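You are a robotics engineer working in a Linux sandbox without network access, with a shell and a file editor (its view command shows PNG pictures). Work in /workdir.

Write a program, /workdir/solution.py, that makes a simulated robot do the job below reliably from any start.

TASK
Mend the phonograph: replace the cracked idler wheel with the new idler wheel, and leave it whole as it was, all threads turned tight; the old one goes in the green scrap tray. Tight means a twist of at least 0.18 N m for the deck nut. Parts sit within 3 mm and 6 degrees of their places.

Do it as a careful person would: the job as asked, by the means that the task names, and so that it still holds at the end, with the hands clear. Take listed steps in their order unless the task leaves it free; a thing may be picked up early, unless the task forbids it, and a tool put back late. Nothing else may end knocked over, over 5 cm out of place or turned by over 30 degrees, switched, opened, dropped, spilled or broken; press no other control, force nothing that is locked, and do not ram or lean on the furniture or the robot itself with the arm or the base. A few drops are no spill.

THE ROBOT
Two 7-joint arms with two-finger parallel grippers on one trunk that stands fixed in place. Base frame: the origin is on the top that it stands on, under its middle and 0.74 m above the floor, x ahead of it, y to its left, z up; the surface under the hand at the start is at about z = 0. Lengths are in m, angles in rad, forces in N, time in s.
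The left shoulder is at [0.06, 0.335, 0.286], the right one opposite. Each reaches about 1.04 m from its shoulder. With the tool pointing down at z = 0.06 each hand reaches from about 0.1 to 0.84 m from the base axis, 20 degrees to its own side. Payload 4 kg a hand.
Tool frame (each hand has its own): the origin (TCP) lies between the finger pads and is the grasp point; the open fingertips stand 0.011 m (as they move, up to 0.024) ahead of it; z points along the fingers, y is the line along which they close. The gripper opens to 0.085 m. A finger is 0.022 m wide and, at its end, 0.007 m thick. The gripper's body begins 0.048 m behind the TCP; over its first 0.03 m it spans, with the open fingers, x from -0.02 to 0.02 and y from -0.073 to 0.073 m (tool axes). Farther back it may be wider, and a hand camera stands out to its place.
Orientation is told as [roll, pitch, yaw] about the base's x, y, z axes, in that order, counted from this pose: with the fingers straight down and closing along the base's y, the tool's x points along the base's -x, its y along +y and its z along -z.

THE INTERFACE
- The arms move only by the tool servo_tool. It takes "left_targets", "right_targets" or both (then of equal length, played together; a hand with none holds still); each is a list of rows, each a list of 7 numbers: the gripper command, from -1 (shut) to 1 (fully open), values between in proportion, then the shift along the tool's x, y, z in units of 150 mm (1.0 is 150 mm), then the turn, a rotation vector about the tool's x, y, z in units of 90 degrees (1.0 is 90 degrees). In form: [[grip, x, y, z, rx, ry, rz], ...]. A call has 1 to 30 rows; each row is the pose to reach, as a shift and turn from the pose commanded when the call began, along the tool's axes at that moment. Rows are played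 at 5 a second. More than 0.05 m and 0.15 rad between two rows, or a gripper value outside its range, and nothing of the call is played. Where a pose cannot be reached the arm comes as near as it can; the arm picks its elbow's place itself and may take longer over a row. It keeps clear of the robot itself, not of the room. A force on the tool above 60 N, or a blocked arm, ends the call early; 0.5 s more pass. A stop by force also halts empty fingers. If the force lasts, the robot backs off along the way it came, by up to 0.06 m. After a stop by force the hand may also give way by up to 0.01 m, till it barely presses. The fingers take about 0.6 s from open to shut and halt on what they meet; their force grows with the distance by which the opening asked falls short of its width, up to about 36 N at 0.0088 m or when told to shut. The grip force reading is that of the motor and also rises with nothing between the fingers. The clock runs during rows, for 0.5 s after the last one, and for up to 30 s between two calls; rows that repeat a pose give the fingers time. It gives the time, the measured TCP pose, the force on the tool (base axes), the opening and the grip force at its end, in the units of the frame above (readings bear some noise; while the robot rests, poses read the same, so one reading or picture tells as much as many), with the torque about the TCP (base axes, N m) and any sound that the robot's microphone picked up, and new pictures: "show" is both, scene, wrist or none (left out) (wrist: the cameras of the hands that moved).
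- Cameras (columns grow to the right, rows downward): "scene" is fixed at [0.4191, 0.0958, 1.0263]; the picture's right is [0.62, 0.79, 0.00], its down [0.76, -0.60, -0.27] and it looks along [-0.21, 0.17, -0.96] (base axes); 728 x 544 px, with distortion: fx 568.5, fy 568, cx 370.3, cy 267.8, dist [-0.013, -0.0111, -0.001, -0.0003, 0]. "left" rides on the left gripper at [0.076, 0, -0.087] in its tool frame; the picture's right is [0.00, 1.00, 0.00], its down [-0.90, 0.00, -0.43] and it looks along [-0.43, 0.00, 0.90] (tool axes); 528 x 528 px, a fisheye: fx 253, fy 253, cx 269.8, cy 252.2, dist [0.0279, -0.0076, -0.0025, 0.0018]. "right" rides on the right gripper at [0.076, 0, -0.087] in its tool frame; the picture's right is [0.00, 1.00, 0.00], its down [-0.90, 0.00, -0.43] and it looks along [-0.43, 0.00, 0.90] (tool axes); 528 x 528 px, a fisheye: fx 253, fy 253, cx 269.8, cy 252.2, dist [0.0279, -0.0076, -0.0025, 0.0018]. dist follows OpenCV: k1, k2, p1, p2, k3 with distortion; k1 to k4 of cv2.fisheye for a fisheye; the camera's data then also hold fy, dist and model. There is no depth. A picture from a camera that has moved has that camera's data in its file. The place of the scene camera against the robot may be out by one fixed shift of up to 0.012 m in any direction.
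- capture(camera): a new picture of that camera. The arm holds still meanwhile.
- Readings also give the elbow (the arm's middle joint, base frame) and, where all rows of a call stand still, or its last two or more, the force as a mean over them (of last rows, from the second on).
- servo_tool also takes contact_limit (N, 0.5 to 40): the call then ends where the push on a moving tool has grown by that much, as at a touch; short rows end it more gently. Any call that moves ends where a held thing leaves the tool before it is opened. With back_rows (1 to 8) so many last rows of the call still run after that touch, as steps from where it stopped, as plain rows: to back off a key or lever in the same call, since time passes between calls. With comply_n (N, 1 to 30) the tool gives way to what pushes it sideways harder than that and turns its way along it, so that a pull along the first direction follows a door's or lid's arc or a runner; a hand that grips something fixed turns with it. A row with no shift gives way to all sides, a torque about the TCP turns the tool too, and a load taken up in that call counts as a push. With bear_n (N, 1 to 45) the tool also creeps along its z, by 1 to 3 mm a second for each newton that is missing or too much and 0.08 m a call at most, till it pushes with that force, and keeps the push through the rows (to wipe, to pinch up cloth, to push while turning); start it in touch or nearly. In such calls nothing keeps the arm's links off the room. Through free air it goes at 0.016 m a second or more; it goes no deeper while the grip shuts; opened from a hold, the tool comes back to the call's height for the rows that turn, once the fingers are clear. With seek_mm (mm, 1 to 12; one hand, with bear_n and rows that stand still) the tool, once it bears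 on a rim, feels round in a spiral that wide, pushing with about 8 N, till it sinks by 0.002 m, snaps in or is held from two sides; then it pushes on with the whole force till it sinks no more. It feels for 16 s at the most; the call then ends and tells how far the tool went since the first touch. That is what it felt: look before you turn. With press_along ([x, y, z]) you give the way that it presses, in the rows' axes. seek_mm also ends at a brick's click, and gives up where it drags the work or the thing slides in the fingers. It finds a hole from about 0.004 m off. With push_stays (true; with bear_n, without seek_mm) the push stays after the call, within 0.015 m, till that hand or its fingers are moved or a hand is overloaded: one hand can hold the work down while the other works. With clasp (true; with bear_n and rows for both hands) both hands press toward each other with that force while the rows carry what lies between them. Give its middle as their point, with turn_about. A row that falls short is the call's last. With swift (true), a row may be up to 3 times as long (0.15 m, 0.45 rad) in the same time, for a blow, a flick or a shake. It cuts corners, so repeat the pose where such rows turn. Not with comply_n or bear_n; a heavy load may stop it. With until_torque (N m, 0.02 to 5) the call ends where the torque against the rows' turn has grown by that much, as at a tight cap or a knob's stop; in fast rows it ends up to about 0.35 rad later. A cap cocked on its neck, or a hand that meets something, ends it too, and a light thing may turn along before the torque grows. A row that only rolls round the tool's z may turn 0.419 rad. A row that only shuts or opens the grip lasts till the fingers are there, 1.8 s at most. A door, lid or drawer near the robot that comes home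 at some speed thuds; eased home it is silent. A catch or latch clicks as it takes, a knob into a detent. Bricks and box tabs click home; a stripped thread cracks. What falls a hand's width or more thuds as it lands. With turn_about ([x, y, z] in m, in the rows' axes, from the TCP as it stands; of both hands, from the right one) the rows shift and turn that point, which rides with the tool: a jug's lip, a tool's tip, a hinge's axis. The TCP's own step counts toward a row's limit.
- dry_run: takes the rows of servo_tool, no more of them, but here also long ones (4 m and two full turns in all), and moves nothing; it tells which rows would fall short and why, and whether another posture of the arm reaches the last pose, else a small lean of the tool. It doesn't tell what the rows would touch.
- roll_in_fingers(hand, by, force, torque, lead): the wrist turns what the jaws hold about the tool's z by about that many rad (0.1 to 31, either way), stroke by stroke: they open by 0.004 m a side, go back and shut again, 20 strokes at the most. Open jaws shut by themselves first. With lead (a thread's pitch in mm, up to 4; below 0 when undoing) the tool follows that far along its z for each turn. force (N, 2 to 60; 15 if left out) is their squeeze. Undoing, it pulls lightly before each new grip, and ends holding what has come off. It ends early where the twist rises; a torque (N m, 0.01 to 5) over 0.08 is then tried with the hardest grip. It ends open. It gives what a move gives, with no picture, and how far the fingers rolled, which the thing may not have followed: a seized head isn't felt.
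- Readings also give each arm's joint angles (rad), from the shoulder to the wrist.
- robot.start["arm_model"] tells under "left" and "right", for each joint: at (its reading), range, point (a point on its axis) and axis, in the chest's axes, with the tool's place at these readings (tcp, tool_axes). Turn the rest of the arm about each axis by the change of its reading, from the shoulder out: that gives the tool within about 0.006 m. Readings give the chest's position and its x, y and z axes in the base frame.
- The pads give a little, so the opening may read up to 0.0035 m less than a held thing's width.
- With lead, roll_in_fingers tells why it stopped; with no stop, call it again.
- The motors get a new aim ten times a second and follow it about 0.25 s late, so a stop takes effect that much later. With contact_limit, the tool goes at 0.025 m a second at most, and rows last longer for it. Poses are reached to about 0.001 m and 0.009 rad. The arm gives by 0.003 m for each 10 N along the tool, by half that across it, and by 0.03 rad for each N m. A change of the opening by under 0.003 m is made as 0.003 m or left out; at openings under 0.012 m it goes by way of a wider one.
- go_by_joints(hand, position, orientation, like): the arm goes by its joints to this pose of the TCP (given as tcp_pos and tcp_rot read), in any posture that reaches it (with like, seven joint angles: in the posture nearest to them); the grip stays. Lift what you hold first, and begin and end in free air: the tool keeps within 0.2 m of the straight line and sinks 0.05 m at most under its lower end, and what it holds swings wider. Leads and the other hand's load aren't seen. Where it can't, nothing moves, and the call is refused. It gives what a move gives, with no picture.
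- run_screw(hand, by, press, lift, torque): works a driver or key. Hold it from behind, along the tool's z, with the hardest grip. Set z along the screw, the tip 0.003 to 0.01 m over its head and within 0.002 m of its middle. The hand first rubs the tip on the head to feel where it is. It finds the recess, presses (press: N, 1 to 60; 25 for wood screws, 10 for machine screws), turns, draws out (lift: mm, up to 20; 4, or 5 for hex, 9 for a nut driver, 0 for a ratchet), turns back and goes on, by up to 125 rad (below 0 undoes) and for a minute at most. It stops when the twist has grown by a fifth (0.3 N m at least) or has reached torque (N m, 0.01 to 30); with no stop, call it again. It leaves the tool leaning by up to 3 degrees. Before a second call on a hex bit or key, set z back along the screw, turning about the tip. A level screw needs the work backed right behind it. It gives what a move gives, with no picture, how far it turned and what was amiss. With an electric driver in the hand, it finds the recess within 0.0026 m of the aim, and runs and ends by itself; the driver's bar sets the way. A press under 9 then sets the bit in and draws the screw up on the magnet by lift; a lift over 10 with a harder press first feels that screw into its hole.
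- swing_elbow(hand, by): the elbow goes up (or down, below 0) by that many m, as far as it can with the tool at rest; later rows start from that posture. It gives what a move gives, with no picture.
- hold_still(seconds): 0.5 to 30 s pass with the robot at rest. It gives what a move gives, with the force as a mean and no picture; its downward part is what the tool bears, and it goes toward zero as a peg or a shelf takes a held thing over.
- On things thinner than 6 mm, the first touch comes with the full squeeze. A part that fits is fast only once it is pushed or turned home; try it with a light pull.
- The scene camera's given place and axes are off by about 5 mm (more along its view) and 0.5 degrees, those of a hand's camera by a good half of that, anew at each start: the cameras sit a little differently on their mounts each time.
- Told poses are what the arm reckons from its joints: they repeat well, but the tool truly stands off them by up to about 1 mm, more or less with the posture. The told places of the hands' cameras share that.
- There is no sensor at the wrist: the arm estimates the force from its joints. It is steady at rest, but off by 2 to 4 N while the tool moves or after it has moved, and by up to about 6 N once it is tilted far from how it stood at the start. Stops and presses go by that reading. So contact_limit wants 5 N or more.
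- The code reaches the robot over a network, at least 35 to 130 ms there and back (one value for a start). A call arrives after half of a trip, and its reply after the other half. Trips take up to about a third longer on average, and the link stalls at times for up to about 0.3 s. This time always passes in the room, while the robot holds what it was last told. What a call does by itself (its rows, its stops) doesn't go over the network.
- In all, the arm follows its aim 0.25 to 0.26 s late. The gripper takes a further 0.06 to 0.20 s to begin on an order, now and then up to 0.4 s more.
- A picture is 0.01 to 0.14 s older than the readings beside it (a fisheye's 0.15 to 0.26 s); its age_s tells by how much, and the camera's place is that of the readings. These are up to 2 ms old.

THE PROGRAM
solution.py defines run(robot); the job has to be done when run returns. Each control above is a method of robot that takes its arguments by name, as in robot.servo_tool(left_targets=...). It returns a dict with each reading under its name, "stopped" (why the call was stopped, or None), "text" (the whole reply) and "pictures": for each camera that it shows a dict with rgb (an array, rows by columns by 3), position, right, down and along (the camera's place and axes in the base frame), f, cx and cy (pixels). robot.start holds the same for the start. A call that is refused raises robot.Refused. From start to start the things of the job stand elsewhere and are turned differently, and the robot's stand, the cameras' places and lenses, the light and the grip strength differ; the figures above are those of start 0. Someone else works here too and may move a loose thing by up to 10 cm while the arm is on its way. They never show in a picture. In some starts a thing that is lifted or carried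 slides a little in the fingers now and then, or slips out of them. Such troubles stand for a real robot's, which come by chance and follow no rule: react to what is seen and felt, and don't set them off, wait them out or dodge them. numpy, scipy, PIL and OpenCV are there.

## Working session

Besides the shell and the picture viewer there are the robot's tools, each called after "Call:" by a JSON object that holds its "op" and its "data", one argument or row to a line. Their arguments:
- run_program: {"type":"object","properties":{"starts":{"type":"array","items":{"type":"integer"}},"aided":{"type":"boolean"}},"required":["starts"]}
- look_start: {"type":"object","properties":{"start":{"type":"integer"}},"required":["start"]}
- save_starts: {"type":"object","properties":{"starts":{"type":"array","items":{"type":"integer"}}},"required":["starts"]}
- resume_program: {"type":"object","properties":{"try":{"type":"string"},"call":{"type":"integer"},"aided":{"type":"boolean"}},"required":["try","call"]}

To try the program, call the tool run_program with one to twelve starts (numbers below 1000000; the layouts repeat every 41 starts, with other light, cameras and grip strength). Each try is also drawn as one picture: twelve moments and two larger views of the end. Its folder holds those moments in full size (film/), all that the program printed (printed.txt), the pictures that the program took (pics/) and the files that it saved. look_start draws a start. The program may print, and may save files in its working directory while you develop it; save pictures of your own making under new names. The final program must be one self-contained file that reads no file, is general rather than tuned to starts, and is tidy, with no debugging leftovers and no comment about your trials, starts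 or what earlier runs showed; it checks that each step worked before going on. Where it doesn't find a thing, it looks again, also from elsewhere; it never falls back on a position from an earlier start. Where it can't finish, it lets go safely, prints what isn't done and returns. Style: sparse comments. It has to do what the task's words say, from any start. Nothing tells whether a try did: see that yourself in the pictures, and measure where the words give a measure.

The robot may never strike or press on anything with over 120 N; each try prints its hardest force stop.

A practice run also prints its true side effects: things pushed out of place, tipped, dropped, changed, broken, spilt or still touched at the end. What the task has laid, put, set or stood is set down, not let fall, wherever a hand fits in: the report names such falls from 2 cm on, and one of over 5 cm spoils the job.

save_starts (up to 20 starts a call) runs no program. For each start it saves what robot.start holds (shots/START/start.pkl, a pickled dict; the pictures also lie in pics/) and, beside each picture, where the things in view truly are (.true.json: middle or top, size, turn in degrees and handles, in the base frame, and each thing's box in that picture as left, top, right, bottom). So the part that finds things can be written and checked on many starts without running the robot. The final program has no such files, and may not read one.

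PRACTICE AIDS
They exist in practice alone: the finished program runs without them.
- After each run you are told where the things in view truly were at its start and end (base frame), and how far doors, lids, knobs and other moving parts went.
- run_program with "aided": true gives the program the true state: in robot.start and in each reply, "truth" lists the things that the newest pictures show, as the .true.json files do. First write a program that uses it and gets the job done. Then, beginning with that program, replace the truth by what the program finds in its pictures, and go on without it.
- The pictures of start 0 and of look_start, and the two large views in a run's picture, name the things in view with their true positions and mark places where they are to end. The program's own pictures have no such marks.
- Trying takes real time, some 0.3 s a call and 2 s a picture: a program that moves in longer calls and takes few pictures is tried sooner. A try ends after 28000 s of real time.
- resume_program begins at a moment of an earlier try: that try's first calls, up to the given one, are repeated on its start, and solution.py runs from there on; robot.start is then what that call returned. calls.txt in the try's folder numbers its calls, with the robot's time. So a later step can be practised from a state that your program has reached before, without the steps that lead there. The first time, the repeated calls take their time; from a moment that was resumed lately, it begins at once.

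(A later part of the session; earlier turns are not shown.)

```bash
cd /workdir; cat src/e_bench.py src/f_plan.py
```

```text
# ---------------------------------------------------------------- room to move
# A solid is a box (middle, axes, half sides) whose plan is rounded outward by a radius.

CARRY_HEIGHT = 0.122
PADS = 24
MAP_STEP, MAP_CELLS = 0.01, 60


def block(pose, x, y, z, radius=0.0):
    low, high = np.transpose([x, y, z])
    return carry(pose, (low + high) / 2), turn(2, pose[3]), (high - low) / 2, radius


def post(pose, centre, radius, top):
    return block(pose, [centre[0]] * 2, [centre[1]] * 2, (0, top), radius)


def part_solids(part, pose):
    x, y = part.half
    return [block(pose, (-x, x), (-y, y), (0, part.slab), part.radius), post(pose, (0, 0), part.width / 2, part.height)]


ROBOT_SOLIDS = [
    post(ORIGIN, (0, 0), 0.055, 0.06),
    block(ORIGIN, (-0.1, 0.076), (-0.027, 0.027), (0.06, 0.103), 0.003),
    (np.array([-0.11, 0, 0.5]), turn(1, -0.264), np.array([0, 0, 0.42]), 0.03),
    *(post(ORIGIN, SHOULDER[hand], 0.06, 0.33) for hand in HANDS),
]


def gaps(points, solids):
    """The distance from each point to the nearest solid, up to 0.16."""
    flat = points.reshape(-1, 3)
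    low, high = flat.min(0), flat.max(0)
    nearest = np.full(len(flat), 0.16)
    for middle, axes, half, radius in solids:
        extent = abs(axes) @ half + radius + 0.16
        if np.any(middle + extent < low) or np.any(middle - extent > high):
            continue
        x, y, z = (abs((flat - middle) @ axes) - half).T
        plan = np.hypot(np.maximum(x, 0), np.maximum(y, 0)) + np.minimum(np.maximum(x, y), 0) - radius
        distance = np.hypot(np.maximum(plan, 0), np.maximum(z, 0)) + np.minimum(np.maximum(plan, z), 0)
        nearest = np.minimum(nearest, distance)
    return nearest.reshape(points.shape[:-1])


def hand_balls(opening):
    """Balls (x, y, z, radius) in the tool's frame that cover the hand; the first PADS are the finger pads."""
    tip, y = fingertip(opening), opening / 2
    pad = lattice([-0.007, 0, 0.007], [y + 0.004], tip - np.array([0.004, 0.012, 0.02, 0.028]), [0.004])
    finger = np.vstack([
        lattice([-0.006, 0.006], [y + 0.008], [tip - 0.035], [0.008]),
        lattice([-0.006, 0.006], [y + 0.016], [tip - 0.043], [0.009]),
        lattice([-0.007, 0.007], [y + 0.023], [tip - 0.053], [0.011]),
        lattice([-0.006, 0.006], [y / 2 + 0.038], [tip - 0.072], [0.014]),
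        [[0, y / 2 + 0.018, -0.04, 0.012], [0, 0.054, -0.07, 0.018], [0, 0.054, -0.09, 0.018], [0.056, 0.028, -0.145, 0.022]],
    ])
    body = [[0, 0, -0.08, 0.036], [-0.03, 0, -0.095, 0.025], [0.05, 0, -0.11, 0.02], [0.082, 0, -0.1, 0.023],
            *([0, 0, z, 0.046] for z in np.linspace(-0.115, -WRIST, 6))]
    return np.vstack([pad, pad * [1, -1, 1, 1], finger, finger * [1, -1, 1, 1], body])


def strain(joints):
    """A cost for a posture: small where it is easy, infinite where it is out of reach."""
    azimuth, _, _, bend, _, pitch, twist = np.moveaxis(abs(joints), -1, 0)
    able = (azimuth < 2.4) & (bend > 0.33) & (bend < 2.46) & (pitch > 0.15) & (pitch < 1.97) & (twist < 2.45)
    cost = 0.15 * twist**2 + 2 * ramp(twist, 1.8, 2.45) + ramp(bend, 0.7, 0.33) + ramp(bend, 2.3, 2.46)
    return np.where(able, cost, np.inf)


def bearing(hand, pos):
    d = np.asarray(pos)[..., :2] - SHOULDER[hand][:2]
    return np.arctan2(d[..., 1], d[..., 0]), np.linalg.norm(d, axis=-1)


def yaw_for(hand, pos, twist):
    """The tool's yaw at which the last joint stands at this twist from its middle."""
    return bearing(hand, pos)[0] - np.pi - twist


def twist_for(hand, pos, yaw):
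    return wrap(yaw_for(hand, pos, yaw))


def grasp_pose(part, foot, yaw, lean):
    """The tool's place and axes when it holds the part whose foot is here."""
    rot = tool_axes(yaw, lean)
    aside = 0.012 * np.sin(lean)
    height = part.hold + 0.004 * np.cos(lean) + (0.011 - abs(aside)) * abs(np.sin(lean))
    pinch = foot[..., :3] + np.multiply.outer(height, UP)
    return pinch + np.asarray(aside)[..., None] * rot[..., 0] - (fingertip(part.width) - 0.004) * rot[..., 2], rot


class Bench:
    """What is known of the table and the things on it."""

    def __init__(self):
        self.parts = make_parts()
        self.case = self.tray = self.leaflet = None
        self.bins = []
        self.map_centre = self.room = self.doubt = None

    def seat_of(self, part):
        return np.array([*carry(self.case, part.seat), self.case[3]])

    def pose_of(self, part):
        return self.seat_of(part) + [0, 0, min(part.undone, THREAD), 0] if part.seated else part.pose

    def case_edges(self):
        deck, platter = self.parts["deck plate"], self.parts["platter"]
        shown = [CASE_OUTSIDE] if deck.seated else [CASE_OUTSIDE, CASE_INSIDE]
        for part in self.parts.values():
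            covered = part.seat[2] < deck.seat[2] and deck.seated or part.fastening == "thread" and not platter.seated
            if part.seated and not covered:
                shown.append(part.seated_edges + [*part.seat[:2], 0, 0, part.seat[2], part.seat[2], 0, 0, 0])
        return np.vstack(shown)

    def solids(self, hand=None, without=()):
        found = ROBOT_SOLIDS + self.bins + [post(ORIGIN, SHOULDER[other], 0.075, 0.8) for other in HANDS if hand and other != hand]
        case = self.case
        if case is not None:
            found += [block(case, x, y, (0, top)) for x, y, top in [
                ((-0.11, 0.16), (-0.1, 0.1), 0.021), ((-0.11, -0.098), (-0.1, 0.1), 0.055), ((0.098, 0.16), (-0.1, 0.1), 0.055),
                ((-0.11, 0.16), (-0.1, -0.088), 0.055), ((-0.11, 0.16), (0.088, 0.1), 0.055), ((0.02, 0.07), (-0.113, -0.1), 0.04),
                ((0.123, 0.148), (-0.055, 0.04), 0.096), ((0.12, 0.15), (0.04, 0.11), 0.106)]]
            found += [post(case, (0, 0), 0.028, 0.04), post(case, (0, 0), 0.0035, 0.1055), post(case, (0.081, 0), 0.004, 0.04)]
            found += [post(case, stud, 0.003, 0.071) for stud in STUDS]
            for part in self.parts.values():
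                if part not in without and self.pose_of(part) is not None:
                    found += part_solids(part, self.pose_of(part))
        if self.tray is not None:
            for side in (-0.047, 0.047):
                found += [block(self.tray, (-0.05, 0.05), (side, side), (0, 0.022), 0.003),
                          block(self.tray, (side, side), (-0.05, 0.05), (0, 0.022), 0.003)]
        if self.leaflet is not None:
            page = turn(2, self.leaflet[3]) @ turn(0, -np.arctan2(0.16, 0.265))
            found += [(carry(self.leaflet, [0, -0.0165, 0.1325]), page, np.array([0.21, 0.001, 0.168]), 0.014),
                      block(self.leaflet, (-0.21, 0.21), (0.0, 0.1), (0, 0.15), 0.014)]
        return found

    def look_up(self, chart, points):
        cells = (points[..., :2] - self.map_centre) / MAP_STEP + MAP_CELLS
        return ndimage.map_coordinates(chart, np.moveaxis(cells, -1, 0), order=1)

    def off_the_table(self, views, points):
        """Whether the points lie past the table's front edge or far off, where the walls look like its top."""
        yaws, depths = self.case[3] + np.radians(np.arange(-44, 45)), np.arange(-0.56, -0.08, 0.005)
        strip = lattice(depths, np.linspace(-0.45, 0.45, 31), [0.0])[:, [1, 0, 2]]
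        profile = top_view(views, "wood", self.case[:3] + strip @ np.swapaxes(turn(2, yaws), 1, 2), 0.5)
        profile = profile.reshape(len(yaws), len(depths), -1).mean(2)
        steps = profile[:, 4:] - profile[:, :-4] + 0.2 * (profile[:, 3:-1] - profile[:, 1:-3])
        i, j = np.unravel_index(np.argmax(steps), steps.shape)
        offsets = points - self.case[:3]
        past = (offsets @ turn(2, yaws[i])[:, 1] < depths[j + 2]) & (steps[i, j] > 0.35)
        return past | (offsets @ turn(2, self.case[3])[:, 1] > 0.32) | (np.linalg.norm(offsets, axis=-1) > 0.57)

    def chart(self, views):
        """Maps the bins, how far each place lies inside the table's rim, and where its wood did not show."""
        self.map_centre = self.case[:2].copy()
        grid = floor_grid(self.map_centre, 2 * MAP_CELLS, MAP_STEP / 2)
        surely = np.max([top_view([view], "table", grid, 0.0) for view in views], 0)
        bare = cv2.medianBlur(surely * top_view(views, "wood", grid, 0.0), 5)[::2, ::2] > 0.4
        bare[gaps(grid[::2, ::2] + 0.01 * UP, self.solids()) < 0.05] = True
        bare[self.off_the_table(views, grid[::2, ::2])] = False
        top = np.zeros(bare.shape, np.uint8)
        cv2.fillConvexPoly(top, cv2.convexHull(np.argwhere(ndimage.binary_opening(bare, iterations=4).T).astype(np.int32)), 1)
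        self.room = ndimage.distance_transform_edt(np.pad(top, 1))[1:-1, 1:-1] * MAP_STEP
        self.doubt = ndimage.gaussian_filter(1.0 - bare, 4)
        self.bins = []
        for tone in ("blue", "yellow"):
            seen = np.minimum(*(top_view(views, tone, grid + z * UP, 0.0) for z in (0.0, 0.06))) > 0.5
            labels, count = ndimage.label(ndimage.binary_opening(seen, iterations=3))
            for label in range(1, count + 1):
                (x, y), size, angle = cv2.minAreaRect(grid[labels == label][:, :2].astype(np.float32))
                if min(size) > 0.05:
                    self.bins.append((np.array([x, y, 0.07]), turn(2, np.radians(angle)), np.array([*size, 0.14]) / 2, 0.03))


def clearance(hand, pos, rot, opening, solids, load=None):
    """For each pose: the posture's cost, and the room round the pads and round the rest of the arm and its load."""
    joints = inverse(hand, pos, rot)
    _, _, elbow, wrist = forward(hand, joints)
    balls = hand_balls(opening)
    if load is not None:
        balls = np.vstack([balls, np.c_[load, np.zeros(len(load))]])
    points = pos[..., None, :] + balls[:, :3] @ np.swapaxes(rot, -1, -2)
    links = [wrist + share * (elbow - wrist) for share in (0.25, 0.5, 0.75, 1.0)]
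    points = np.concatenate([points, np.stack(links, -2)], -2)
    room = np.minimum(gaps(points, solids), points[..., 2] + 0.002) - np.r_[balls[:, 3], [0.055] * len(links)]
    return strain(joints), room[..., :PADS].min(-1), room[..., PADS:].min(-1)


# ---------------------------------------------------------------- choosing grips, places and ways

LEANS = np.radians([0, -4, 4, -8, 8, -13, 13, -18, 18, -24, 24, -30, 30, -36, 36])
GRIP_TURNS = np.radians(np.arange(0, 360, 15))
STROKE_STEP = np.pi / 16


@dataclass
class Plan:
    hand: str
    lean: float
    turn: float             # the tool's yaw less the part's
    target: np.ndarray      # the part's pose when it has been moved
    goal: str


def grip_cost(hand, part, foot, yaw, lean, solids, opening=None):
    """What it costs to hold the part at this foot and to lift it straight up from there."""
    pos, rot = grasp_pose(part, foot, yaw, lean)
    lift = np.maximum(CARRY_HEIGHT - foot[..., 2], 0.03)
    cost = np.zeros(pos.shape[:-1])
    for share in (0.0, 0.25, 0.55, 1.0):
        posture, pads, body = clearance(hand, pos + np.multiply.outer(share * lift, UP), rot, opening or part.opening, solids)
        cost = np.maximum(cost, np.where((pads > 0) & (body > 0.003), posture + 1.5 * ramp(body, 0.016, 0.003), np.inf))
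    for failed_hand, failed_pos, failed_rot in part.failed:
        alike = (np.linalg.norm(pos - failed_pos, axis=-1) < 0.03) & (np.sum(rot * failed_rot, (-1, -2)) > 2.85)
        cost += 4.0 * alike * (failed_hand == hand)
    return cost


def stroke_range(bench, hand, nut, lean):
    """The yaws between which the hand can turn this nut, and what that costs."""
    seat = bench.seat_of(nut)
    yaws = yaw_for(hand, seat, np.arange(10, -11, -1) * STROKE_STEP)
    costs = grip_cost(hand, nut, seat, yaws, lean + 0 * yaws, bench.solids(hand, [nut]), nut.width + 0.009)
    best = None, None, np.inf
    for steps in (16, 12, 8, 4):
        for first in range(len(yaws) - steps):
            span = costs[first:first + steps + 1]
            cost = (span.max() + span.mean()) / 2 + 16 / steps - 1
            if cost < best[2]:
                best = yaws[first], yaws[first + steps], cost
    return best


def site_costs(bench, hand, part, pose, at_seat, without=()):
    """The cost of each lean and each turn of the grip for the part at this pose."""
    lean, grip_turn = np.meshgrid(LEANS, GRIP_TURNS, indexing="ij")
    leaning = abs(lean) * (14 if at_seat else 7)
    if at_seat and part.fastening == "thread":
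        return leaning + [[stroke_range(bench, hand, part, angle)[2]] for angle in LEANS]
    on_corner = np.cos(12 * grip_turn) > 0
    cost = grip_cost(hand, part, pose, pose[3] + grip_turn, lean, bench.solids(hand, [part, *without]))
    return cost + leaning + on_corner * (6.0 if part.is_plate else 0.7)


def find_berth(bench, part, hand, lean, grip_turn, twist, taker=None, margin=0.025):
    """A free place on the table where this grip can set the part down; taker is a hand and lean that must reach it too."""
    solids = bench.solids(hand, [part])
    taken = solids + [solid for other in bench.parts.values() if other is not part and other.berth is not None
                      for solid in part_solids(other, other.berth)]
    taken.append(block(bench.tray, (-0.05, 0.05), (-0.05, 0.05), (0, 0.022)))
    spots = floor_grid(bench.case, 36, 0.015).reshape(-1, 3)
    size = max(part.radius, min(part.half))
    room = bench.look_up(bench.room, spots) - size
    gap = np.minimum(gaps(spots + 0.004 * UP, taken), gaps(spots + 0.07 * UP, taken)) - size
    cost = 3 * np.linalg.norm(spots - bench.case[:3], axis=1) + 1.5 * ramp(room, 0.08, 0.02) + ramp(gap, 0.07, 0.03)
    cost += 5 * bench.look_up(bench.doubt, spots) + 2 * ramp(spots[:, 0], 0.15, 0.0)
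    for user in [hand] + ([taker[0]] if taker else []):
        radius = bearing(user, spots)[1]
        cost += np.where(radius < 0.8, 12 * np.maximum(abs(radius - 0.45) - 0.1, 0), np.inf)
    cost[(room < margin) | (gap < margin)] = np.inf
    order = np.argsort(cost)[:min(np.isfinite(cost).sum(), 240)]
    twists = np.arange(-8, 9) * 0.25
    for first in range(0, len(order), 16):
        chosen = order[first:first + 16]
        feet = np.repeat(spots[chosen, None], len(twists), 1)
        yaws = yaw_for(hand, feet, twists)
        total = cost[chosen, None] + 0.3 * abs(twists - twist) + grip_cost(hand, part, feet, yaws, lean + 0 * yaws, solids)
        outline = feet[..., None, :] + part.outline() @ np.swapaxes(turn(2, yaws - grip_turn), -1, -2)
        spare = np.min([gaps(outline + z * UP, taken).min(-1) for z in (0.004, 0.07, CARRY_HEIGHT)], 0)
        total += ramp(spare, 0.06, 0.025)
        total[np.minimum(spare, bench.look_up(bench.room, outline).min(-1) + 0.005) < margin] = np.inf
        if taker and np.isfinite(total.min()):
            other_yaws = yaw_for(taker[0], feet, twists)
            total += grip_cost(taker[0], part, feet, other_yaws, taker[1] + 0 * yaws, bench.solids(taker[0], [part])).min(1)[:, None]
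        i, j = np.unravel_index(np.argmin(total), total.shape)
        if np.isfinite(total[i, j]):
            return np.array([*feet[i, j], yaws[i, j] - grip_turn])
    return None


def goal_pose(bench, part, goal):
    return bench.seat_of(part) if goal == "seat" else bench.tray + [0, 0, TRAY_FLOOR, 0]


def plan_to_table(bench, part, start, taker=None):
    """The cheapest of these grips for which the table has a place."""
    pose = bench.pose_of(part)
    ways = [(hand, lean, costs) for hand, table in zip(HANDS, start) for lean, costs in zip(LEANS, table) if np.isfinite(costs.min())]
    ways.sort(key=lambda way: way[2].min())
    for margin, (hand, lean, costs) in product((0.025, 0.012), ways[:10]):
        grip_turn = GRIP_TURNS[np.argmin(costs)]
        twist = 0.0 if part.screwed_on else twist_for(hand, pose, pose[3] + grip_turn)
        berth = find_berth(bench, part, hand, lean, grip_turn, twist, taker, margin)
        if berth is not None:
            return Plan(hand, lean, grip_turn, berth, "table")
    return None


def choose(bench, part, goal, active, without=()):
    """Plans a move of the part to its seat, the tray or the table; by way of the table if that is much easier."""
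    pose = bench.pose_of(part)
    start = np.array([site_costs(bench, hand, part, pose, part.seated, without) + 1.2 * (hand != active) for hand in HANDS])
    plan = None
    if goal == "table":
        plan = plan_to_table(bench, part, start)
    else:
        target = goal_pose(bench, part, goal)
        end = np.array([site_costs(bench, hand, part, target, goal == "seat") for hand in HANDS])
        turning = np.full((len(GRIP_TURNS),) * 2, np.inf if part.is_plate else 0.6 * ("wheel" not in part.name))
        np.fill_diagonal(turning, 0)
        direct = start[..., None] + end[..., None, :] + turning
        if np.isfinite(end.min()) and direct.min() > start.min() + end.min() + 3.5:
            h, lean, _ = np.unravel_index(np.argmin(end), end.shape)
            plan = plan_to_table(bench, part, start, (HANDS[h], LEANS[lean]))
        if plan is None and np.isfinite(direct.min()):
            h, lean, i, j = np.unravel_index(np.argmin(direct), direct.shape)
            plan = Plan(HANDS[h], LEANS[lean], GRIP_TURNS[i], target + [0, 0, 0, GRIP_TURNS[j] - GRIP_TURNS[i]], goal)
    if plan is None:
        raise Trouble(f"no hand can bring the {part.name} to the {goal}")
    return plan


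def vantage(bench, hand, spot, height, twist, opening=FULL_OPENING):
    """A clear pose near this spot from which the hand's camera looks down on it, if there is one."""
    pos = floor_grid(spot, 14, 0.02).reshape(-1, 3) + height * UP
    rot = tool_axes(yaw_for(hand, pos, twist), 0.0)
    posture, pads, body = clearance(hand, pos, rot, opening, bench.solids(hand))
    aside = np.linalg.norm((pos + 0.02 * rot[..., 0] - spot[:3])[:, :2], axis=1)
    cost = np.where(np.minimum(pads, body) > 0.03, posture + 12 * aside, np.inf)
    best = np.argmin(cost)
    return (pos[best], rot[best]) if np.isfinite(cost[best]) else None


def stance(rot):
    """The yaw and the lean of a tool whose fingers close along a level line."""
    yaw = np.arctan2(-rot[0, 1], rot[1, 1])
    m = FLIP @ turn(2, -yaw) @ rot
    return yaw, np.arctan2(m[0, 2], m[2, 2])


def route(hand, start, end, opening, solids, load=None):
    """Poses that lead up, across and down from one pose to another, round the arm's own foot and clear of the solids."""
    first, last = (np.array([*bearing(hand, pos), twist_for(hand, pos, stance(rot)[0]), stance(rot)[1]]) for pos, rot in (start, end))
    lowest = CARRY_HEIGHT + max(fingertip(opening), 0 if load is None else -np.min(load @ start[1][2]))
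    share = np.linspace(0, 1, 101)
    arch = np.sin(np.pi * share)
    paces = share, ramp(share, 0.5, 1), ramp(share, 0, 0.5)
    best, best_merit = None, -np.inf
    for extra, pace, bulge, upright in product((0, 0.04, 0.1, 0.17), paces, (0, 0.5, 1), (0, 1) if load is None else (0,)):
        if best_merit > 0.012 - 0.05 * extra:
            break
        azimuth, radius, twist, lean = (first + np.c_[share, share, pace, pace] * (last - first)).T
        radius = radius + bulge * arch**0.6 * (0.42 - radius)
        heights = np.linspace(*(max(pos[2], lowest + extra) for pos, _ in (start, end)), len(share))
        pos = np.c_[SHOULDER[hand][:2] + radius[:, None] * np.c_[np.cos(azimuth), np.sin(azimuth)], heights]
        rot = tool_axes(azimuth - np.pi - twist, lean * (1 - upright * arch))
        posture, pads, body = clearance(hand, pos[::2], rot[::2], opening, solids, load)
        room = np.minimum(pads, body)
        merit = np.min(room + np.maximum(0.016 - room[[0, -1]].min(), 0)) - 0.05 * extra
        if np.isfinite(posture[2:-2]).all() and room.min() > min(0.002, *(room[[0, -1]] - 0.001)) and merit > best_merit:
            best, best_merit = (pos, rot), merit
    if best is None:
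        return None
    pos, rot = best
    turns = Rotation.from_matrix(np.swapaxes(rot[:-1], 1, 2) @ rot[1:]).magnitude()
    effort = np.r_[0, np.cumsum(np.maximum(np.linalg.norm(np.diff(pos, axis=0), axis=1) / 0.035, turns / 0.115))]
    picks = np.searchsorted(effort, np.linspace(0, effort[-1], int(effort[-1]) + 2)[1:] - 1e-9)
    corners = [start, (pos[0], rot[0]), *((pos[i], rot[i]) for i in picks), (pos[-1], rot[-1]), end]
    return [pose for here, there in zip(corners, corners[1:]) for pose in line(here, there)]


def line(start, end, step=0.045, turn_step=0.14):
    spin = Rotation.from_matrix(start[1].T @ end[1]).as_rotvec()
    count = int(np.ceil(max(np.linalg.norm(end[0] - start[0]) / step, np.linalg.norm(spin) / turn_step) - 1e-6))
    return [(start[0] + share * (end[0] - start[0]), start[1] @ Rotation.from_rotvec(share * spin).as_matrix())
            for share in np.arange(1, count + 1) / max(count, 1)]
```

```bash
cd /workdir; cat src/g_motion.py src/h_find.py
```

```text
# ---------------------------------------------------------------- moving an arm


class Arm:
    """One arm: what it last read, and the pose and opening that it was last told."""

    def __init__(self, robot, hand):
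        self.robot, self.hand = robot, hand
        self.side = 1 if hand == "left" else -1
        self.ready = np.array([0.36, 0.24 * self.side, 0.47]), tool_axes(-self.side * np.pi / 2, 0.0)
        self.folded = False
        self.opening = FULL_OPENING
        self.mount = None
        self.sounds = []
        self.note(robot.start)
        self.aim = self.pose

    def note(self, reply):
        pos, angles, self.joints, self.force, self.width = (
            np.asarray(reply[f"{self.hand}_{key}"], float) for key in ("tcp_pos", "tcp_rot", "joint angles", "ft_force", "grip_width"))
        self.pose = pos, Rotation.from_euler("xyz", angles).as_matrix() @ FLIP
        self.stopped = reply.get("stopped") or ""
        self.sounds += [row for row in reply.get("text", "").splitlines() if row.startswith("heard")]

    def heard(self, sound):
        return any(sound in row for row in self.sounds)

    def play(self, poses, **options):
        """Runs through the poses and tells whether it got to their end."""
        for first in range(0, len(poses), 30):
            (pos, rot), rows, spin = self.aim, [], np.zeros(3)
            for self.aim in poses[first:first + 30]:
                short = Rotation.from_matrix(rot.T @ self.aim[1]).as_rotvec()
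                spin = short * (1 - 2 * np.pi / np.linalg.norm(short)) if short @ spin < -4 else short
                rows.append([2 * self.opening / FULL_OPENING - 1, *(self.aim[0] - pos) @ rot / 0.15, *spin / (np.pi / 2)])
            reply = self.robot.servo_tool(**{f"{self.hand}_targets": np.array(rows).tolist()}, **options)
            self.note(reply)
            if self.stopped or "out of reach" in reply["text"]:
                self.aim = self.pose
                return False
        return True

    def shift(self, by, step=0.045, rest=0, **options):
        end = self.aim[0] + by, self.aim[1]
        return self.play(line(self.aim, end, step) + [end] * rest, **options)

    def grip(self, opening):
        self.opening = opening
        self.play([self.aim])

    def settle(self, pos, rot):
        """Comes to the pose and works off what the readings show to be missing."""
        self.play(line(self.aim, (pos, rot), 0.012, 0.05) + [(pos, rot)])
        for _ in range(4):
            miss, spin = pos - self.pose[0], rot @ self.pose[1].T
            askew = Rotation.from_matrix(spin).magnitude() > 0.013
            if np.linalg.norm(miss * [1, 1, 0.4]) < 0.0004 and not askew:
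                return
            end = self.aim[0] + 0.8 * miss, spin @ self.aim[1] if askew else self.aim[1]
            self.play(line(self.aim, end, 0.012, 0.05) + [end])
        if np.linalg.norm(pos - self.pose[0]) > 0.002:
            raise Mishap(f"the {self.hand} hand does not reach its place")

    def twirl(self, pivot, lean, angle, sink=0.0, step=0.4, **options):
        """Lets the fingers come to their opening, then turns clockwise about the upright through the pivot (tool's frame)."""
        pos, rot = self.aim
        down = turn(1, lean)[2]
        pivot = pivot if lean else np.zeros(3)
        count = int(abs(angle) / (min(step, 0.135) if lean else step)) + 1
        poses = []
        for share in np.linspace(0, 1, count + 1):
            turned = rot @ Rotation.from_rotvec(share * angle * down).as_matrix()
            poses.append((pos + (rot - turned) @ pivot + share * sink * rot @ down, turned))
        return self.play(poses, **options)

    def jump(self, joints):
        pos, rot, _, _ = forward(self.hand, joints)
        angles = Rotation.from_matrix(rot @ FLIP).as_euler("xyz")
        self.note(self.robot.go_by_joints(hand=self.hand, position=pos.tolist(), orientation=angles.tolist(), like=joints.tolist()))
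        self.aim = self.pose
        if np.linalg.norm(self.pose[0] - pos) > 0.03:
            raise Trouble(f"the {self.hand} arm is held up")

    def unfold(self):
        self.jump(inverse(self.hand, *self.ready))
        self.folded = False

    def fold(self):
        """From the ready pose to one high above the table, out of the other arm's way."""
        self.jump(np.array([0, -0.1, 0, 0.75, 0, 1.6, np.copysign(1.2, self.joints[6])]))
        self.folded = True

    def raise_elbow(self):
        highest = forward(self.hand, inverse(self.hand, *self.pose))[2]
        elbow = forward(self.hand, self.joints)[2]
        if np.linalg.norm(highest - elbow) > 0.1:
            self.note(self.robot.swing_elbow(hand=self.hand, by=float(highest[2] - elbow[2] + 0.01)))

    def look(self):
        """A picture whose camera is placed by the TCP's reading, so that what it shows is in the frame the hand moves in."""
        picture = self.robot.capture(camera=self.hand)["pictures"][self.hand]
        view = View({**picture, "position": self.pose[0] + self.pose[1] @ CAMERA_PLACE}, self.mount)
        view.hide_hand(*self.pose, self.width)
        return view


# ---------------------------------------------------------------- finding the things

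LEVELS = (0.0, 0.004, 0.016, 0.021, 0.055, 0.059, 0.078)


def best_sweep(views, pattern, centre, reach, step, yaws, least, allowed=None):
    pose, score = max((sweep([view], pattern, centre, reach, step, yaws, allowed) for view in views), key=lambda hit: hit[1])
    return pose if score >= least else None


def find_leaflet(bench, views):
    def faces_case(places, yaw):
        return (bench.case[:2] - places[..., :2]) @ [np.sin(yaw), -np.cos(yaw)] > 0.15

    pose, score = sweep(views, LEAFLET_PATTERN, bench.case, 0.65, 0.008, ALL_YAWS, faces_case)
    return pose if score > 0.64 else None


def find_tray(views, centre, reach):
    return best_sweep(views, TRAY_PATTERN, centre, reach, 0.004, ALL_YAWS[:23], 0.72)


def fit_case(bench, view, pose):
    """The case's pose near this one, or None if the picture does not bear it out."""
    edges = bench.case_edges()
    for start in (pose, None):
        if start is None:
            start = snap(view, edges, pose, 0.018, 0.0015, np.radians(np.arange(-5, 6)))
        fitted, _, support = refine([view], edges, start, [0.003, 0.003, 0, 0.015], spans=(4, 2.5, 1.5))
        if support > 0.5:
            return fitted
    return None


def fit_part(part, view, pose, reach=0.004):
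    """The part's pose near this one, and how well the picture bears it out."""
    turns = np.radians(np.arange(-4, 5)) if part.is_plate else (0.0,)
    pose = snap(view, part.edges, pose, reach, 0.0007, turns)
    pose, _, support = refine([view], part.edges, pose, [0.002, 0.002, 0, 0.02 * part.is_plate])
    shown = len(facing(view, part.edges, pose)[0]) / len(part.edges)
    return pose, support * ramp(shown, 0.2, 0.45)


def free_places(bench, part, level):
    """A test for sweep: whether the part could lie there at this height, apart from the other parts."""
    solids = bench.solids(without=[part])

    def allowed(places, _):
        lies = gaps(places + (level + 0.002) * UP, solids) > -0.001
        if level > 0:
            lies &= gaps(places + (level - 0.002) * UP, solids) < 0.001
        return lies

    return allowed


def seek_part(bench, part, view, around, reach, levels=(0.0,)):
    """Where the picture shows the part lying within reach of a place, or None."""
    step = 0.005 if part.radius > 0.05 or part.is_plate else 0.002
    yaws = around[3] + ALL_YAWS[23:68] if part.is_plate else (around[3],)
    fits = []
    for level in levels:
        pattern = [(tone, points + level * UP) for tone, points in (part.pattern[:-1] if level else part.pattern)]
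        guess = best_sweep([view], pattern, around, reach, step, yaws, 0.4, free_places(bench, part, level))
        if guess is not None:
            fits.append(fit_part(part, view, guess + [0, 0, level, 0], 3 * step))
    pose, support = max(fits, key=lambda fit: fit[1], default=(None, 0))
    return pose if support > 0.5 else None
```

```bash
cd /workdir; cat src/i_job.py
```

```text
# ---------------------------------------------------------------- the job

STRIP_ORDER = ("spindle cap", "adaptor ring", "platter", "rear nut", "front nut", "deck plate", "keeper cap")
LOOK_HEIGHT = 0.05
TOUCH = 8.0
PROBES = np.vstack([np.zeros((1, 3)), hoop(0.0012, 0.0, 6), hoop(0.0024, 0.0, 11)])
DECK_TURNS = np.radians([0.8, -0.8, 1.6, -1.6, 2.4, -2.4])


class Job:
    def __init__(self, robot):
        self.robot = robot
        self.bench = Bench()
        self.arms = {hand: Arm(robot, hand) for hand in HANDS}
        self.arm = None
        self.held = self.foot = self.load = None

    # -- getting about

    def use(self, hand):
        if self.arm is self.arms[hand]:
            return
        if self.arm is not None:
            self.go(self.arm.ready, FULL_OPENING)
        self.arm = self.arms[hand]
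        for other in self.arms.values():
            if other is not self.arm and not other.folded:
                other.fold()
        if self.arm.folded:
            self.arm.unfold()

    def go(self, pose, opening=None):
        """Travels clear of everything, with what the hand holds."""
        arm, part, load = self.arm, self.held, self.load
        if part is None:
            arm.raise_elbow()
            arm.opening, load = opening, None
        for _ in range(2):
            path = route(arm.hand, arm.aim, pose, part.width if part else opening, self.bench.solids(arm.hand, [part]), load)
            if path is None:
                break
            arm.play(path + [pose] * 2)
            self.check_grip()
            if np.linalg.norm(arm.pose[0] - pose[0]) < 0.006:
                return
        raise Mishap(f"the {arm.hand} hand finds no way")

    def foot_now(self):
        return self.arm.pose[0] + self.arm.pose[1] @ self.foot

    def check_grip(self):
        if self.held is not None and abs(self.arm.width - self.held.width) > 0.004:
            raise Mishap(f"the {self.held.name} is no longer in the hand")

    # -- looking

    def survey(self):
        """Raises both hands and finds the case, the tray and the new wheel from above."""
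        bench, wheel = self.bench, self.bench.parts["new wheel"]
        for arm in self.arms.values():
            azimuth, radius = bearing(arm.hand, arm.aim[0])
            inward = max(radius - 0.5, 0) * np.array([np.cos(azimuth), np.sin(azimuth), 0])
            arm.shift((0.42 - arm.aim[0][2]) * UP - inward)
        self.unfold_both()
        views = [arm.look() for arm in self.arms.values()]
        lookouts = product((0.38, 0.26), ([0.45, 0.0, 0], [0.25, 0.0, 0], [0.45, 0.45, 0], [0.15, 0.6, 0]), HANDS)
        while True:
            if bench.case is None:
                bench.case = best_sweep(views, CASE_PATTERN, (0.35, 0), 0.6, 0.006, ALL_YAWS, 0.75)
            if bench.tray is None:
                bench.tray = find_tray(views, (0.3, 0), 0.7)
            if bench.case is not None:
                bench.leaflet = find_leaflet(bench, views)
                wheel.pose = best_sweep(views, wheel.pattern, bench.case, 0.55, 0.002, (0.0,), 0.55, free_places(bench, wheel, 0.0))
            if all(pose is not None for pose in (bench.case, bench.tray, wheel.pose)):
                return views
            height, spot, hand = next(lookouts, (None, None, None))
            if hand is None:
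                raise Trouble("the phonograph, the tray or the new wheel is not to be seen")
            self.use(hand)
            views += self.views_of(np.multiply(spot, [1, self.arm.side, 1]), [(height, 0.0)])

    def unfold_both(self):
        waiting = sorted(self.arms.values(), key=lambda arm: arm.side * arm.pose[0][1])
        for _ in range(5):
            arm = waiting.pop(0)
            try:
                arm.unfold()
            except self.robot.Refused:
                waiting.append(arm)
            if not waiting:
                return
        raise Trouble("the arms cannot be raised")

    def views_of(self, spot, stands):
        """Yields a picture of the spot for each height and twist of the hand that can be reached."""
        for height, twist in stands:
            pose = vantage(self.bench, self.arm.hand, spot, height, twist)
            if pose is not None:
                self.go(pose, FULL_OPENING)
                yield self.arm.look()

    def calibrate(self, hand):
        """Finds how the hand's camera sits on its mount from pictures of the case taken all round."""
        bench = self.bench
        self.use(hand)
        way = np.sign(twist_for(hand, self.arm.aim[0], stance(self.arm.aim[1])[0]))
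        views = []
        for aside, height, twist in ((0.07, 0.28, 1.7), (0, 0.16, 1.7), (-0.07, 0.2, 0.0), (0, 0.15, 0.0), (0, 0.16, -1.7)):
            views += self.views_of(carry(bench.case, [0.01 + aside, 0, 0]), [(height, way * twist)])
        edges = bench.case_edges()
        for view in views:
            start = snap(view, edges, bench.case, 0.021, 0.0015, np.radians(np.arange(-4, 5)))
            pose, mount, support = refine(views, edges, start, [0.01, 0.01, 0, 0.05], [0.003] * 3 + [0.006] * 3, (10, 7, 4, 2, 1.5))
            if support > 0.6:
                bench.case, self.arm.mount = pose, mount
                for fitted in views:
                    fitted.mount = mount
                return views
        raise Trouble(f"the {hand} camera does not show the phonograph clearly")

    def prepare(self):
        bench = self.bench
        views = self.survey()
        for hand in sorted(HANDS, key=lambda hand: -abs(bearing(hand, bench.case)[1] - 0.45)):
            views += self.calibrate(hand)
        bench.leaflet = find_leaflet(bench, views)
        bench.chart(views)
        for name in ("deck plate", "platter"):
            part = bench.parts[name]
            above = [other for other in bench.parts.values() if other.seat[2] > part.seat[2]]
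            part.berth = choose(bench, part, "table", self.arm.hand, above).target

    def sight_case(self, view):
        """Updates the case's pose from this picture, or from others if it is not where it was."""
        bench = self.bench
        pose = fit_case(bench, view, bench.case)
        if pose is not None:
            bench.case = pose
            return
        for view in self.views_of(bench.case, [(0.3, 0.0), (0.3, 1.5), (0.3, -1.5)]):
            for guess in (bench.case, best_sweep([view], CASE_PATTERN, bench.case, 0.2, 0.004, ALL_YAWS, 0.6)):
                pose = None if guess is None else fit_case(bench, view, guess)
                if pose is not None:
                    bench.case = pose
                    raise Mishap("the phonograph had to be sought")
        raise Trouble("the phonograph is not to be seen")

    def sight_tray(self, view):
        bench = self.bench
        pose = find_tray([view], bench.tray, 0.13)
        if pose is not None:
            bench.tray = pose
            return
        for view in self.views_of(bench.tray, [(0.3, 0.0), (0.3, 1.5), (0.3, -1.5)]):
            pose = find_tray([view], bench.tray, 0.3)
            if pose is not None:
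                bench.tray = pose
                raise Mishap("the tray had to be sought")
        raise Trouble("the tray is not to be seen")

    def sight_part(self, part):
        """Updates the part's pose from a picture; it must still be near enough for the plan."""
        bench, view = self.bench, self.arm.look()
        expected = bench.pose_of(part)
        if part.seated:
            self.sight_case(view)
            if part.screwed_on:
                pose, support = fit_part(part, view, bench.pose_of(part), 0.002)
                if support > 0.5:
                    bench.case[:2] += (pose - bench.pose_of(part))[:2]
        else:
            pose, support = fit_part(part, view, expected)
            part.pose = pose if support > 0.6 else seek_part(bench, part, view, expected, 0.15, [expected[2]])
            if part.pose is None:
                self.search(part, expected)
                raise Mishap(f"the {part.name} had to be sought")
        change = bench.pose_of(part) - expected
        if np.linalg.norm(change[:3]) > 0.012 or abs(wrap(change[3])) > 0.15:
            raise Mishap(f"the {part.name} is not where it was")

    def search(self, part, around):
        """Looks for a lost part on its pin, and then ever wider round a place."""
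        bench = self.bench
        part.seated, part.pose = False, None
        stands = [(0.18, 0.0), (0.18, 1.6), (0.18, -1.6)]
        for spot, reach in [(around, 0.16), *((carry(around, point), 0.2) for point in hoop(0.2, 0.0, 6))]:
            for view in self.views_of(spot, stands if spot is around else stands[:1]):
                if self.seen_on_pin(part, view):
                    return
                part.pose = seek_part(bench, part, view, np.r_[spot[:3], around[3]], reach, LEVELS)
                if part.pose is not None:
                    return
        raise Trouble(f"the {part.name} is not to be seen")

    def seen_on_pin(self, part, view):
        seat = self.bench.seat_of(part)
        raised = THREAD if part.fastening == "thread" else 0.0
        pose, support = fit_part(part, view, seat + [0, 0, raised, 0], 0.003)
        if support > 0.6 and np.linalg.norm((pose - seat)[:2]) < 0.003:
            part.seated, part.undone = True, raised
        return part.seated

    # -- handling

    def seize(self, part, yaw, lean):
        """Sinks the open fingers round the part."""
        arm, pose = self.arm, self.bench.pose_of(part)
        pos, rot = grasp_pose(part, pose, yaw, lean)
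        above = part.height - part.hold + 0.004
        arm.settle(pos + above * UP, rot)
        arm.shift(-above * UP, 0.004, contact_limit=TOUCH)
        if arm.pose[0][2] > pos[2] + 0.002:
            part.failed.append((arm.hand, pos, rot))
            raise Mishap(f"the fingers meet something at the {part.name}")
        self.foot = (pose[:3] - arm.pose[0]) @ arm.pose[1] * [1, 0, 1]

    def take(self, part, plan):
        arm, bench = self.arm, self.bench
        strokes = stroke_range(bench, arm.hand, part, plan.lean)[:2] if part.screwed_on else None

        def yaw():
            return strokes[0] if strokes else bench.pose_of(part)[3] + plan.turn

        pos, rot = grasp_pose(part, bench.pose_of(part), yaw(), plan.lean)
        self.go((pos + LOOK_HEIGHT * UP, rot), part.opening)
        self.sight_part(part)
        self.seize(part, yaw(), plan.lean)
        if strokes:
            self.unscrew(part, plan.lean, strokes[1] - strokes[0])
        else:
            arm.grip(0.0)
            self.lift(part)
        part.pose = np.array([*self.foot_now(), stance(arm.pose[1])[0] - plan.turn])
        part.seated, part.berth, self.held = False, None, part
        self.load = (carry(part.pose, part.outline()) - arm.pose[0]) @ arm.pose[1]
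        self.check_grip()

    def lift(self, part):
        arm = self.arm
        if abs(arm.width - part.width) > 0.004:
            raise Mishap(f"the fingers missed the {part.name}")
        start, weight = arm.aim, arm.force[2]
        if part.seated and part.fastening == "snap":
            free = arm.shift(0.012 * UP, 0.001, rest=2) and arm.force[2] > weight - 8
        else:
            free = arm.shift((part.entry * part.seated + 0.006) * UP, 0.005, contact_limit=14)
        if not free and abs(arm.width - part.width) < 0.004:
            arm.play(line(arm.aim, start, 0.003), contact_limit=20)
            raise Mishap(f"the {part.name} does not come off")

    def unscrew(self, nut, lean, stroke):
        arm = self.arm
        lead = PITCH * stroke / (2 * np.pi)
        for _ in range(int((THREAD + 3 * PITCH) / lead)):
            arm.opening = 0.0
            turned = arm.twirl(self.foot, lean, -stroke, -lead)
            if not turned or abs(arm.width - nut.width) > 0.003:
                raise Mishap(f"the {nut.name} does not turn")
            nut.undone += lead
            if nut.undone > THREAD + 0.4 * PITCH:
                start = arm.aim
                if arm.shift(0.004 * UP, 0.001, contact_limit=7) and arm.shift(0.008 * UP, 0.003, contact_limit=TOUCH):
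                    nut.undone = 0.0
                    return
                if abs(arm.width - nut.width) > 0.004:
                    return
                arm.settle(*start)
                nut.undone -= PITCH
            arm.opening = nut.width + 0.009
            arm.twirl(self.foot, lean, stroke)
        raise Mishap(f"the {nut.name} does not come off")

    def over(self, pose, height, plan):
        """The tool's pose at which the held part stands this high above that pose."""
        rot = tool_axes(pose[3] + plan.turn, plan.lean)
        return pose[:3] + height * UP - rot @ self.foot, rot

    def let_go(self):
        arm, part = self.arm, self.held
        self.held = None
        arm.grip(part.opening)
        arm.shift((part.height + 0.008) * UP, 0.012)

    def set_down(self, part, plan):
        arm = self.arm
        if plan.goal == "tray":
            self.go(self.over(plan.target, 0.09, plan))
            view = arm.look()
            view.hide(arm.pose[0] + self.load @ arm.pose[1].T)
            self.sight_tray(view)
            plan.target[:2] = self.bench.tray[:2]
        self.go(self.over(plan.target, 0.014, plan))
        touched = not arm.shift(-0.022 * UP, 0.0022, contact_limit=6)
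        self.check_grip()
        foot = self.foot_now()
        if not touched or foot[2] > plan.target[2] + 0.007:
            self.bench.bins.append(post(ORIGIN, foot[:2], 0.02, 0.003))
            raise Mishap(f"the {part.name} does not stand on the {plan.goal}")
        part.pose = np.array([*foot[:2], *plan.target[2:]])
        self.let_go()

    def sight_grip(self, part, view, plan):
        """Checks how the part sits in the fingers, and blanks it out of the picture."""
        arm = self.arm
        expected = np.array([*self.foot_now(), stance(arm.pose[1])[0] - plan.turn])
        pose, support = fit_part(part, view, expected, 0.003)
        view.hide(carry(expected, np.vstack([part.outline(), part.outline() + part.height * UP])))
        if support < 0.5:
            return
        if np.linalg.norm((pose - expected)[:3]) > 0.003:
            raise Mishap(f"the {part.name} has shifted in the fingers")
        if part.is_plate:
            plan.turn -= pose[3] - expected[3]

    def fit(self, part, plan):
        arm, bench = self.arm, self.bench
        strokes = stroke_range(bench, arm.hand, part, plan.lean)[:2] if part.fastening == "thread" else None
        spin = strokes[1] - plan.turn - bench.case[3] if strokes else plan.target[3] - bench.case[3]
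        self.go(self.over(bench.seat_of(part) + [0, 0, 0, spin], max(LOOK_HEIGHT, part.entry + 0.016), plan))
        view = arm.look()
        self.sight_grip(part, view, plan)
        if part.radius < 0.05 and not part.is_plate:
            self.sight_case(view)
        arm.sounds.clear()
        self.thread_on(part, bench.seat_of(part) + [0, 0, 0, 0 if part.is_plate else spin], plan)
        if part.fastening == "snap":
            self.press_home(part)
        part.seated = True
        if strokes:
            part.undone, self.held = THREAD, None
            self.screw_down(part, plan.lean, *strokes)
            self.held = part
        self.let_go()

    def thread_on(self, part, seat, plan):
        """Lowers the part over its pin, trying round about where it lands on top."""
        arm = self.arm
        rest = {"none": 0.0, "snap": 0.001, "thread": THREAD}[part.fastening]
        probes, turns = iter(PROBES), iter(DECK_TURNS)
        offset, height = np.r_[next(probes), 0], part.entry + 0.004
        while True:
            arm.settle(*self.over(seat + offset, height, plan))
            arm.shift((rest - 0.004 - height) * UP, 0.002, contact_limit=TOUCH)
            self.check_grip()
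            reached = self.foot_now()[2] - seat[2]
            if reached < rest + 0.0022:
                return
            if part.is_plate and reached < STUD_HEIGHT + 0.005:
                height, change = STUD_HEIGHT + 0.003, next(turns, None)
                offset = None if change is None else np.r_[offset[:3], change]
            else:
                height, change = part.entry + 0.003, next(probes, None)
                offset = None if change is None else np.r_[change, 0]
            arm.shift((max(height - reached, 0.003) if offset is not None else part.entry + 0.006 - reached) * UP, 0.004)
            if offset is None:
                raise Mishap(f"the {part.name} does not go onto its pin")

    def press_home(self, part):
        arm = self.arm
        for _ in range(12):
            if arm.heard("snap") or arm.force[2] > 46:
                break
            arm.shift(-0.003 * UP, 0.001, rest=1)
        arm.play(line(arm.aim, (arm.pose[0] - 0.001 * UP, arm.aim[1]), 0.003) + [(arm.pose[0] - 0.001 * UP, arm.aim[1])])
        if not arm.heard("snap"):
            raise Mishap(f"the {part.name} does not snap home")

    def screw_down(self, nut, lean, low, high):
        """Runs the nut down in quick strokes, and tries to tighten it whenever the twist rises."""
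        arm = self.arm
        turns, thread_turns = 0.0, THREAD / PITCH
        while turns < thread_turns + 2.5:
            angle, push = high - low, 0.0008 * (turns < 1.4)
            arm.opening = 0.0
            free = arm.twirl(self.foot, lean, angle, min(PITCH * angle / (2 * np.pi), nut.undone) + push,
                             until_torque=0.25 if turns > thread_turns - 1.4 else 0.45)
            if abs(arm.width - nut.width) > 0.003 or not (free or "torque" in arm.stopped):
                raise Mishap(f"the {nut.name} does not turn")
            if not free:
                angle = angle / 2 + wrap(high - stance(arm.pose[1])[0] - angle / 2)
            turns += angle / (2 * np.pi)
            nut.undone = max(THREAD - PITCH * turns, 0.0)
            arm.opening = nut.width + 0.009
            arm.twirl(self.foot, lean, -angle, -push)
            if not free or turns > thread_turns + 0.4:
                arm.settle(*grasp_pose(nut, self.bench.pose_of(nut), high, lean))
                tight, angle = self.tighten(lean, min(high - low, 0.9))
                if tight and nut.undone > 1.2 * PITCH:
                    raise Mishap(f"the {nut.name} jams on its thread")
                if tight:
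                    nut.undone = 0.0
                    return
                turns += angle / (2 * np.pi)
                arm.opening = nut.width + 0.009
                arm.twirl(self.foot, lean, -angle)
        nut.undone = THREAD
        raise Mishap(f"the {nut.name} does not take its thread")

    def tighten(self, lean, most):
        """Turns in small steps till the shut fingers ride up the nut's corners, which takes about 0.4 N m."""
        arm = self.arm
        arm.grip(0.0)
        narrowest, angle = arm.width, 0.0
        while angle < most and arm.width < narrowest + 0.00065:
            arm.twirl(self.foot, lean, 0.07)
            narrowest, angle = min(narrowest, arm.width), angle + 0.07
        return arm.width >= narrowest + 0.00065, angle

    def bring(self, name, goal):
        """Brings a part to its seat, the tray or the table, trying anew after a mishap."""
        bench, part = self.bench, self.bench.parts[name]
        for _ in range(10):
            plan = choose(bench, part, goal, self.arm.hand)
            try:
                self.use(plan.hand)
                self.preview(part, plan)
                self.take(part, plan)
                if plan.goal == "seat":
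                    self.fit(part, plan)
                else:
                    self.set_down(part, plan)
                if plan.goal == goal:
                    return
            except Mishap as mishap:
                print(f"Trying again: {mishap}.")
                self.recover(plan)
        raise Trouble(f"the {name} could not be brought to the {goal}")

    def preview(self, part, plan):
        """Looks at the goal beforehand where the part would hide it, or where it may have been moved."""
        bench = self.bench
        if plan.goal == "seat" and (part.is_plate or part.radius > 0.05):
            pos, rot = grasp_pose(part, plan.target, plan.target[3] + plan.turn, plan.lean)
            self.go((pos + 0.07 * UP, rot), FULL_OPENING)
            before = bench.case[3]
            self.sight_case(self.arm.look())
            plan.target[3] += bench.case[3] - before

    def recover(self, plan):
        """Ends with the hand empty and raised, and with each part's place known."""
        arm, bench, part = self.arm, self.bench, self.held
        for _ in range(3):
            if part is None or abs(arm.width - part.width) > 0.004:
                break
            part.pose = np.array([*self.foot_now(), stance(arm.pose[1])[0] - plan.turn])
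            twist = twist_for(arm.hand, arm.pose[0], stance(arm.pose[1])[0])
            berth = find_berth(bench, part, arm.hand, plan.lean, plan.turn, twist, margin=0.015)
            if berth is None:
                raise Trouble(f"there is no place for the {part.name}")
            try:
                self.set_down(part, Plan(arm.hand, plan.lean, plan.turn, berth, "table"))
                return
            except Mishap:
                continue
        lost = None if part is None else np.array([*self.foot_now()[:2], 0, stance(arm.pose[1])[0] - plan.turn])
        self.held = None
        arm.grip(min(arm.width + 0.012, FULL_OPENING))
        arm.shift(0.025 * UP, 0.012)
        if lost is not None:
            self.search(part, lost)

    def withdraw(self):
        if self.arm is not None:
            self.go(self.arm.ready, FULL_OPENING)


def run(robot):
    job = Job(robot)
    steps = [(name, "table") for name in STRIP_ORDER] + [("old wheel", "tray"), ("new wheel", "seat")]
    steps += [(name, "seat") for name in reversed(STRIP_ORDER)]
    try:
        job.prepare()
        while steps:
            job.bring(*steps[0])
            steps.pop(0)
    except (Trouble, robot.Refused) as trouble:
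        print(f"Stopped: {trouble}. Not done:", ", ".join(f"{name} to the {goal}" for name, goal in steps))
    job.withdraw()
```

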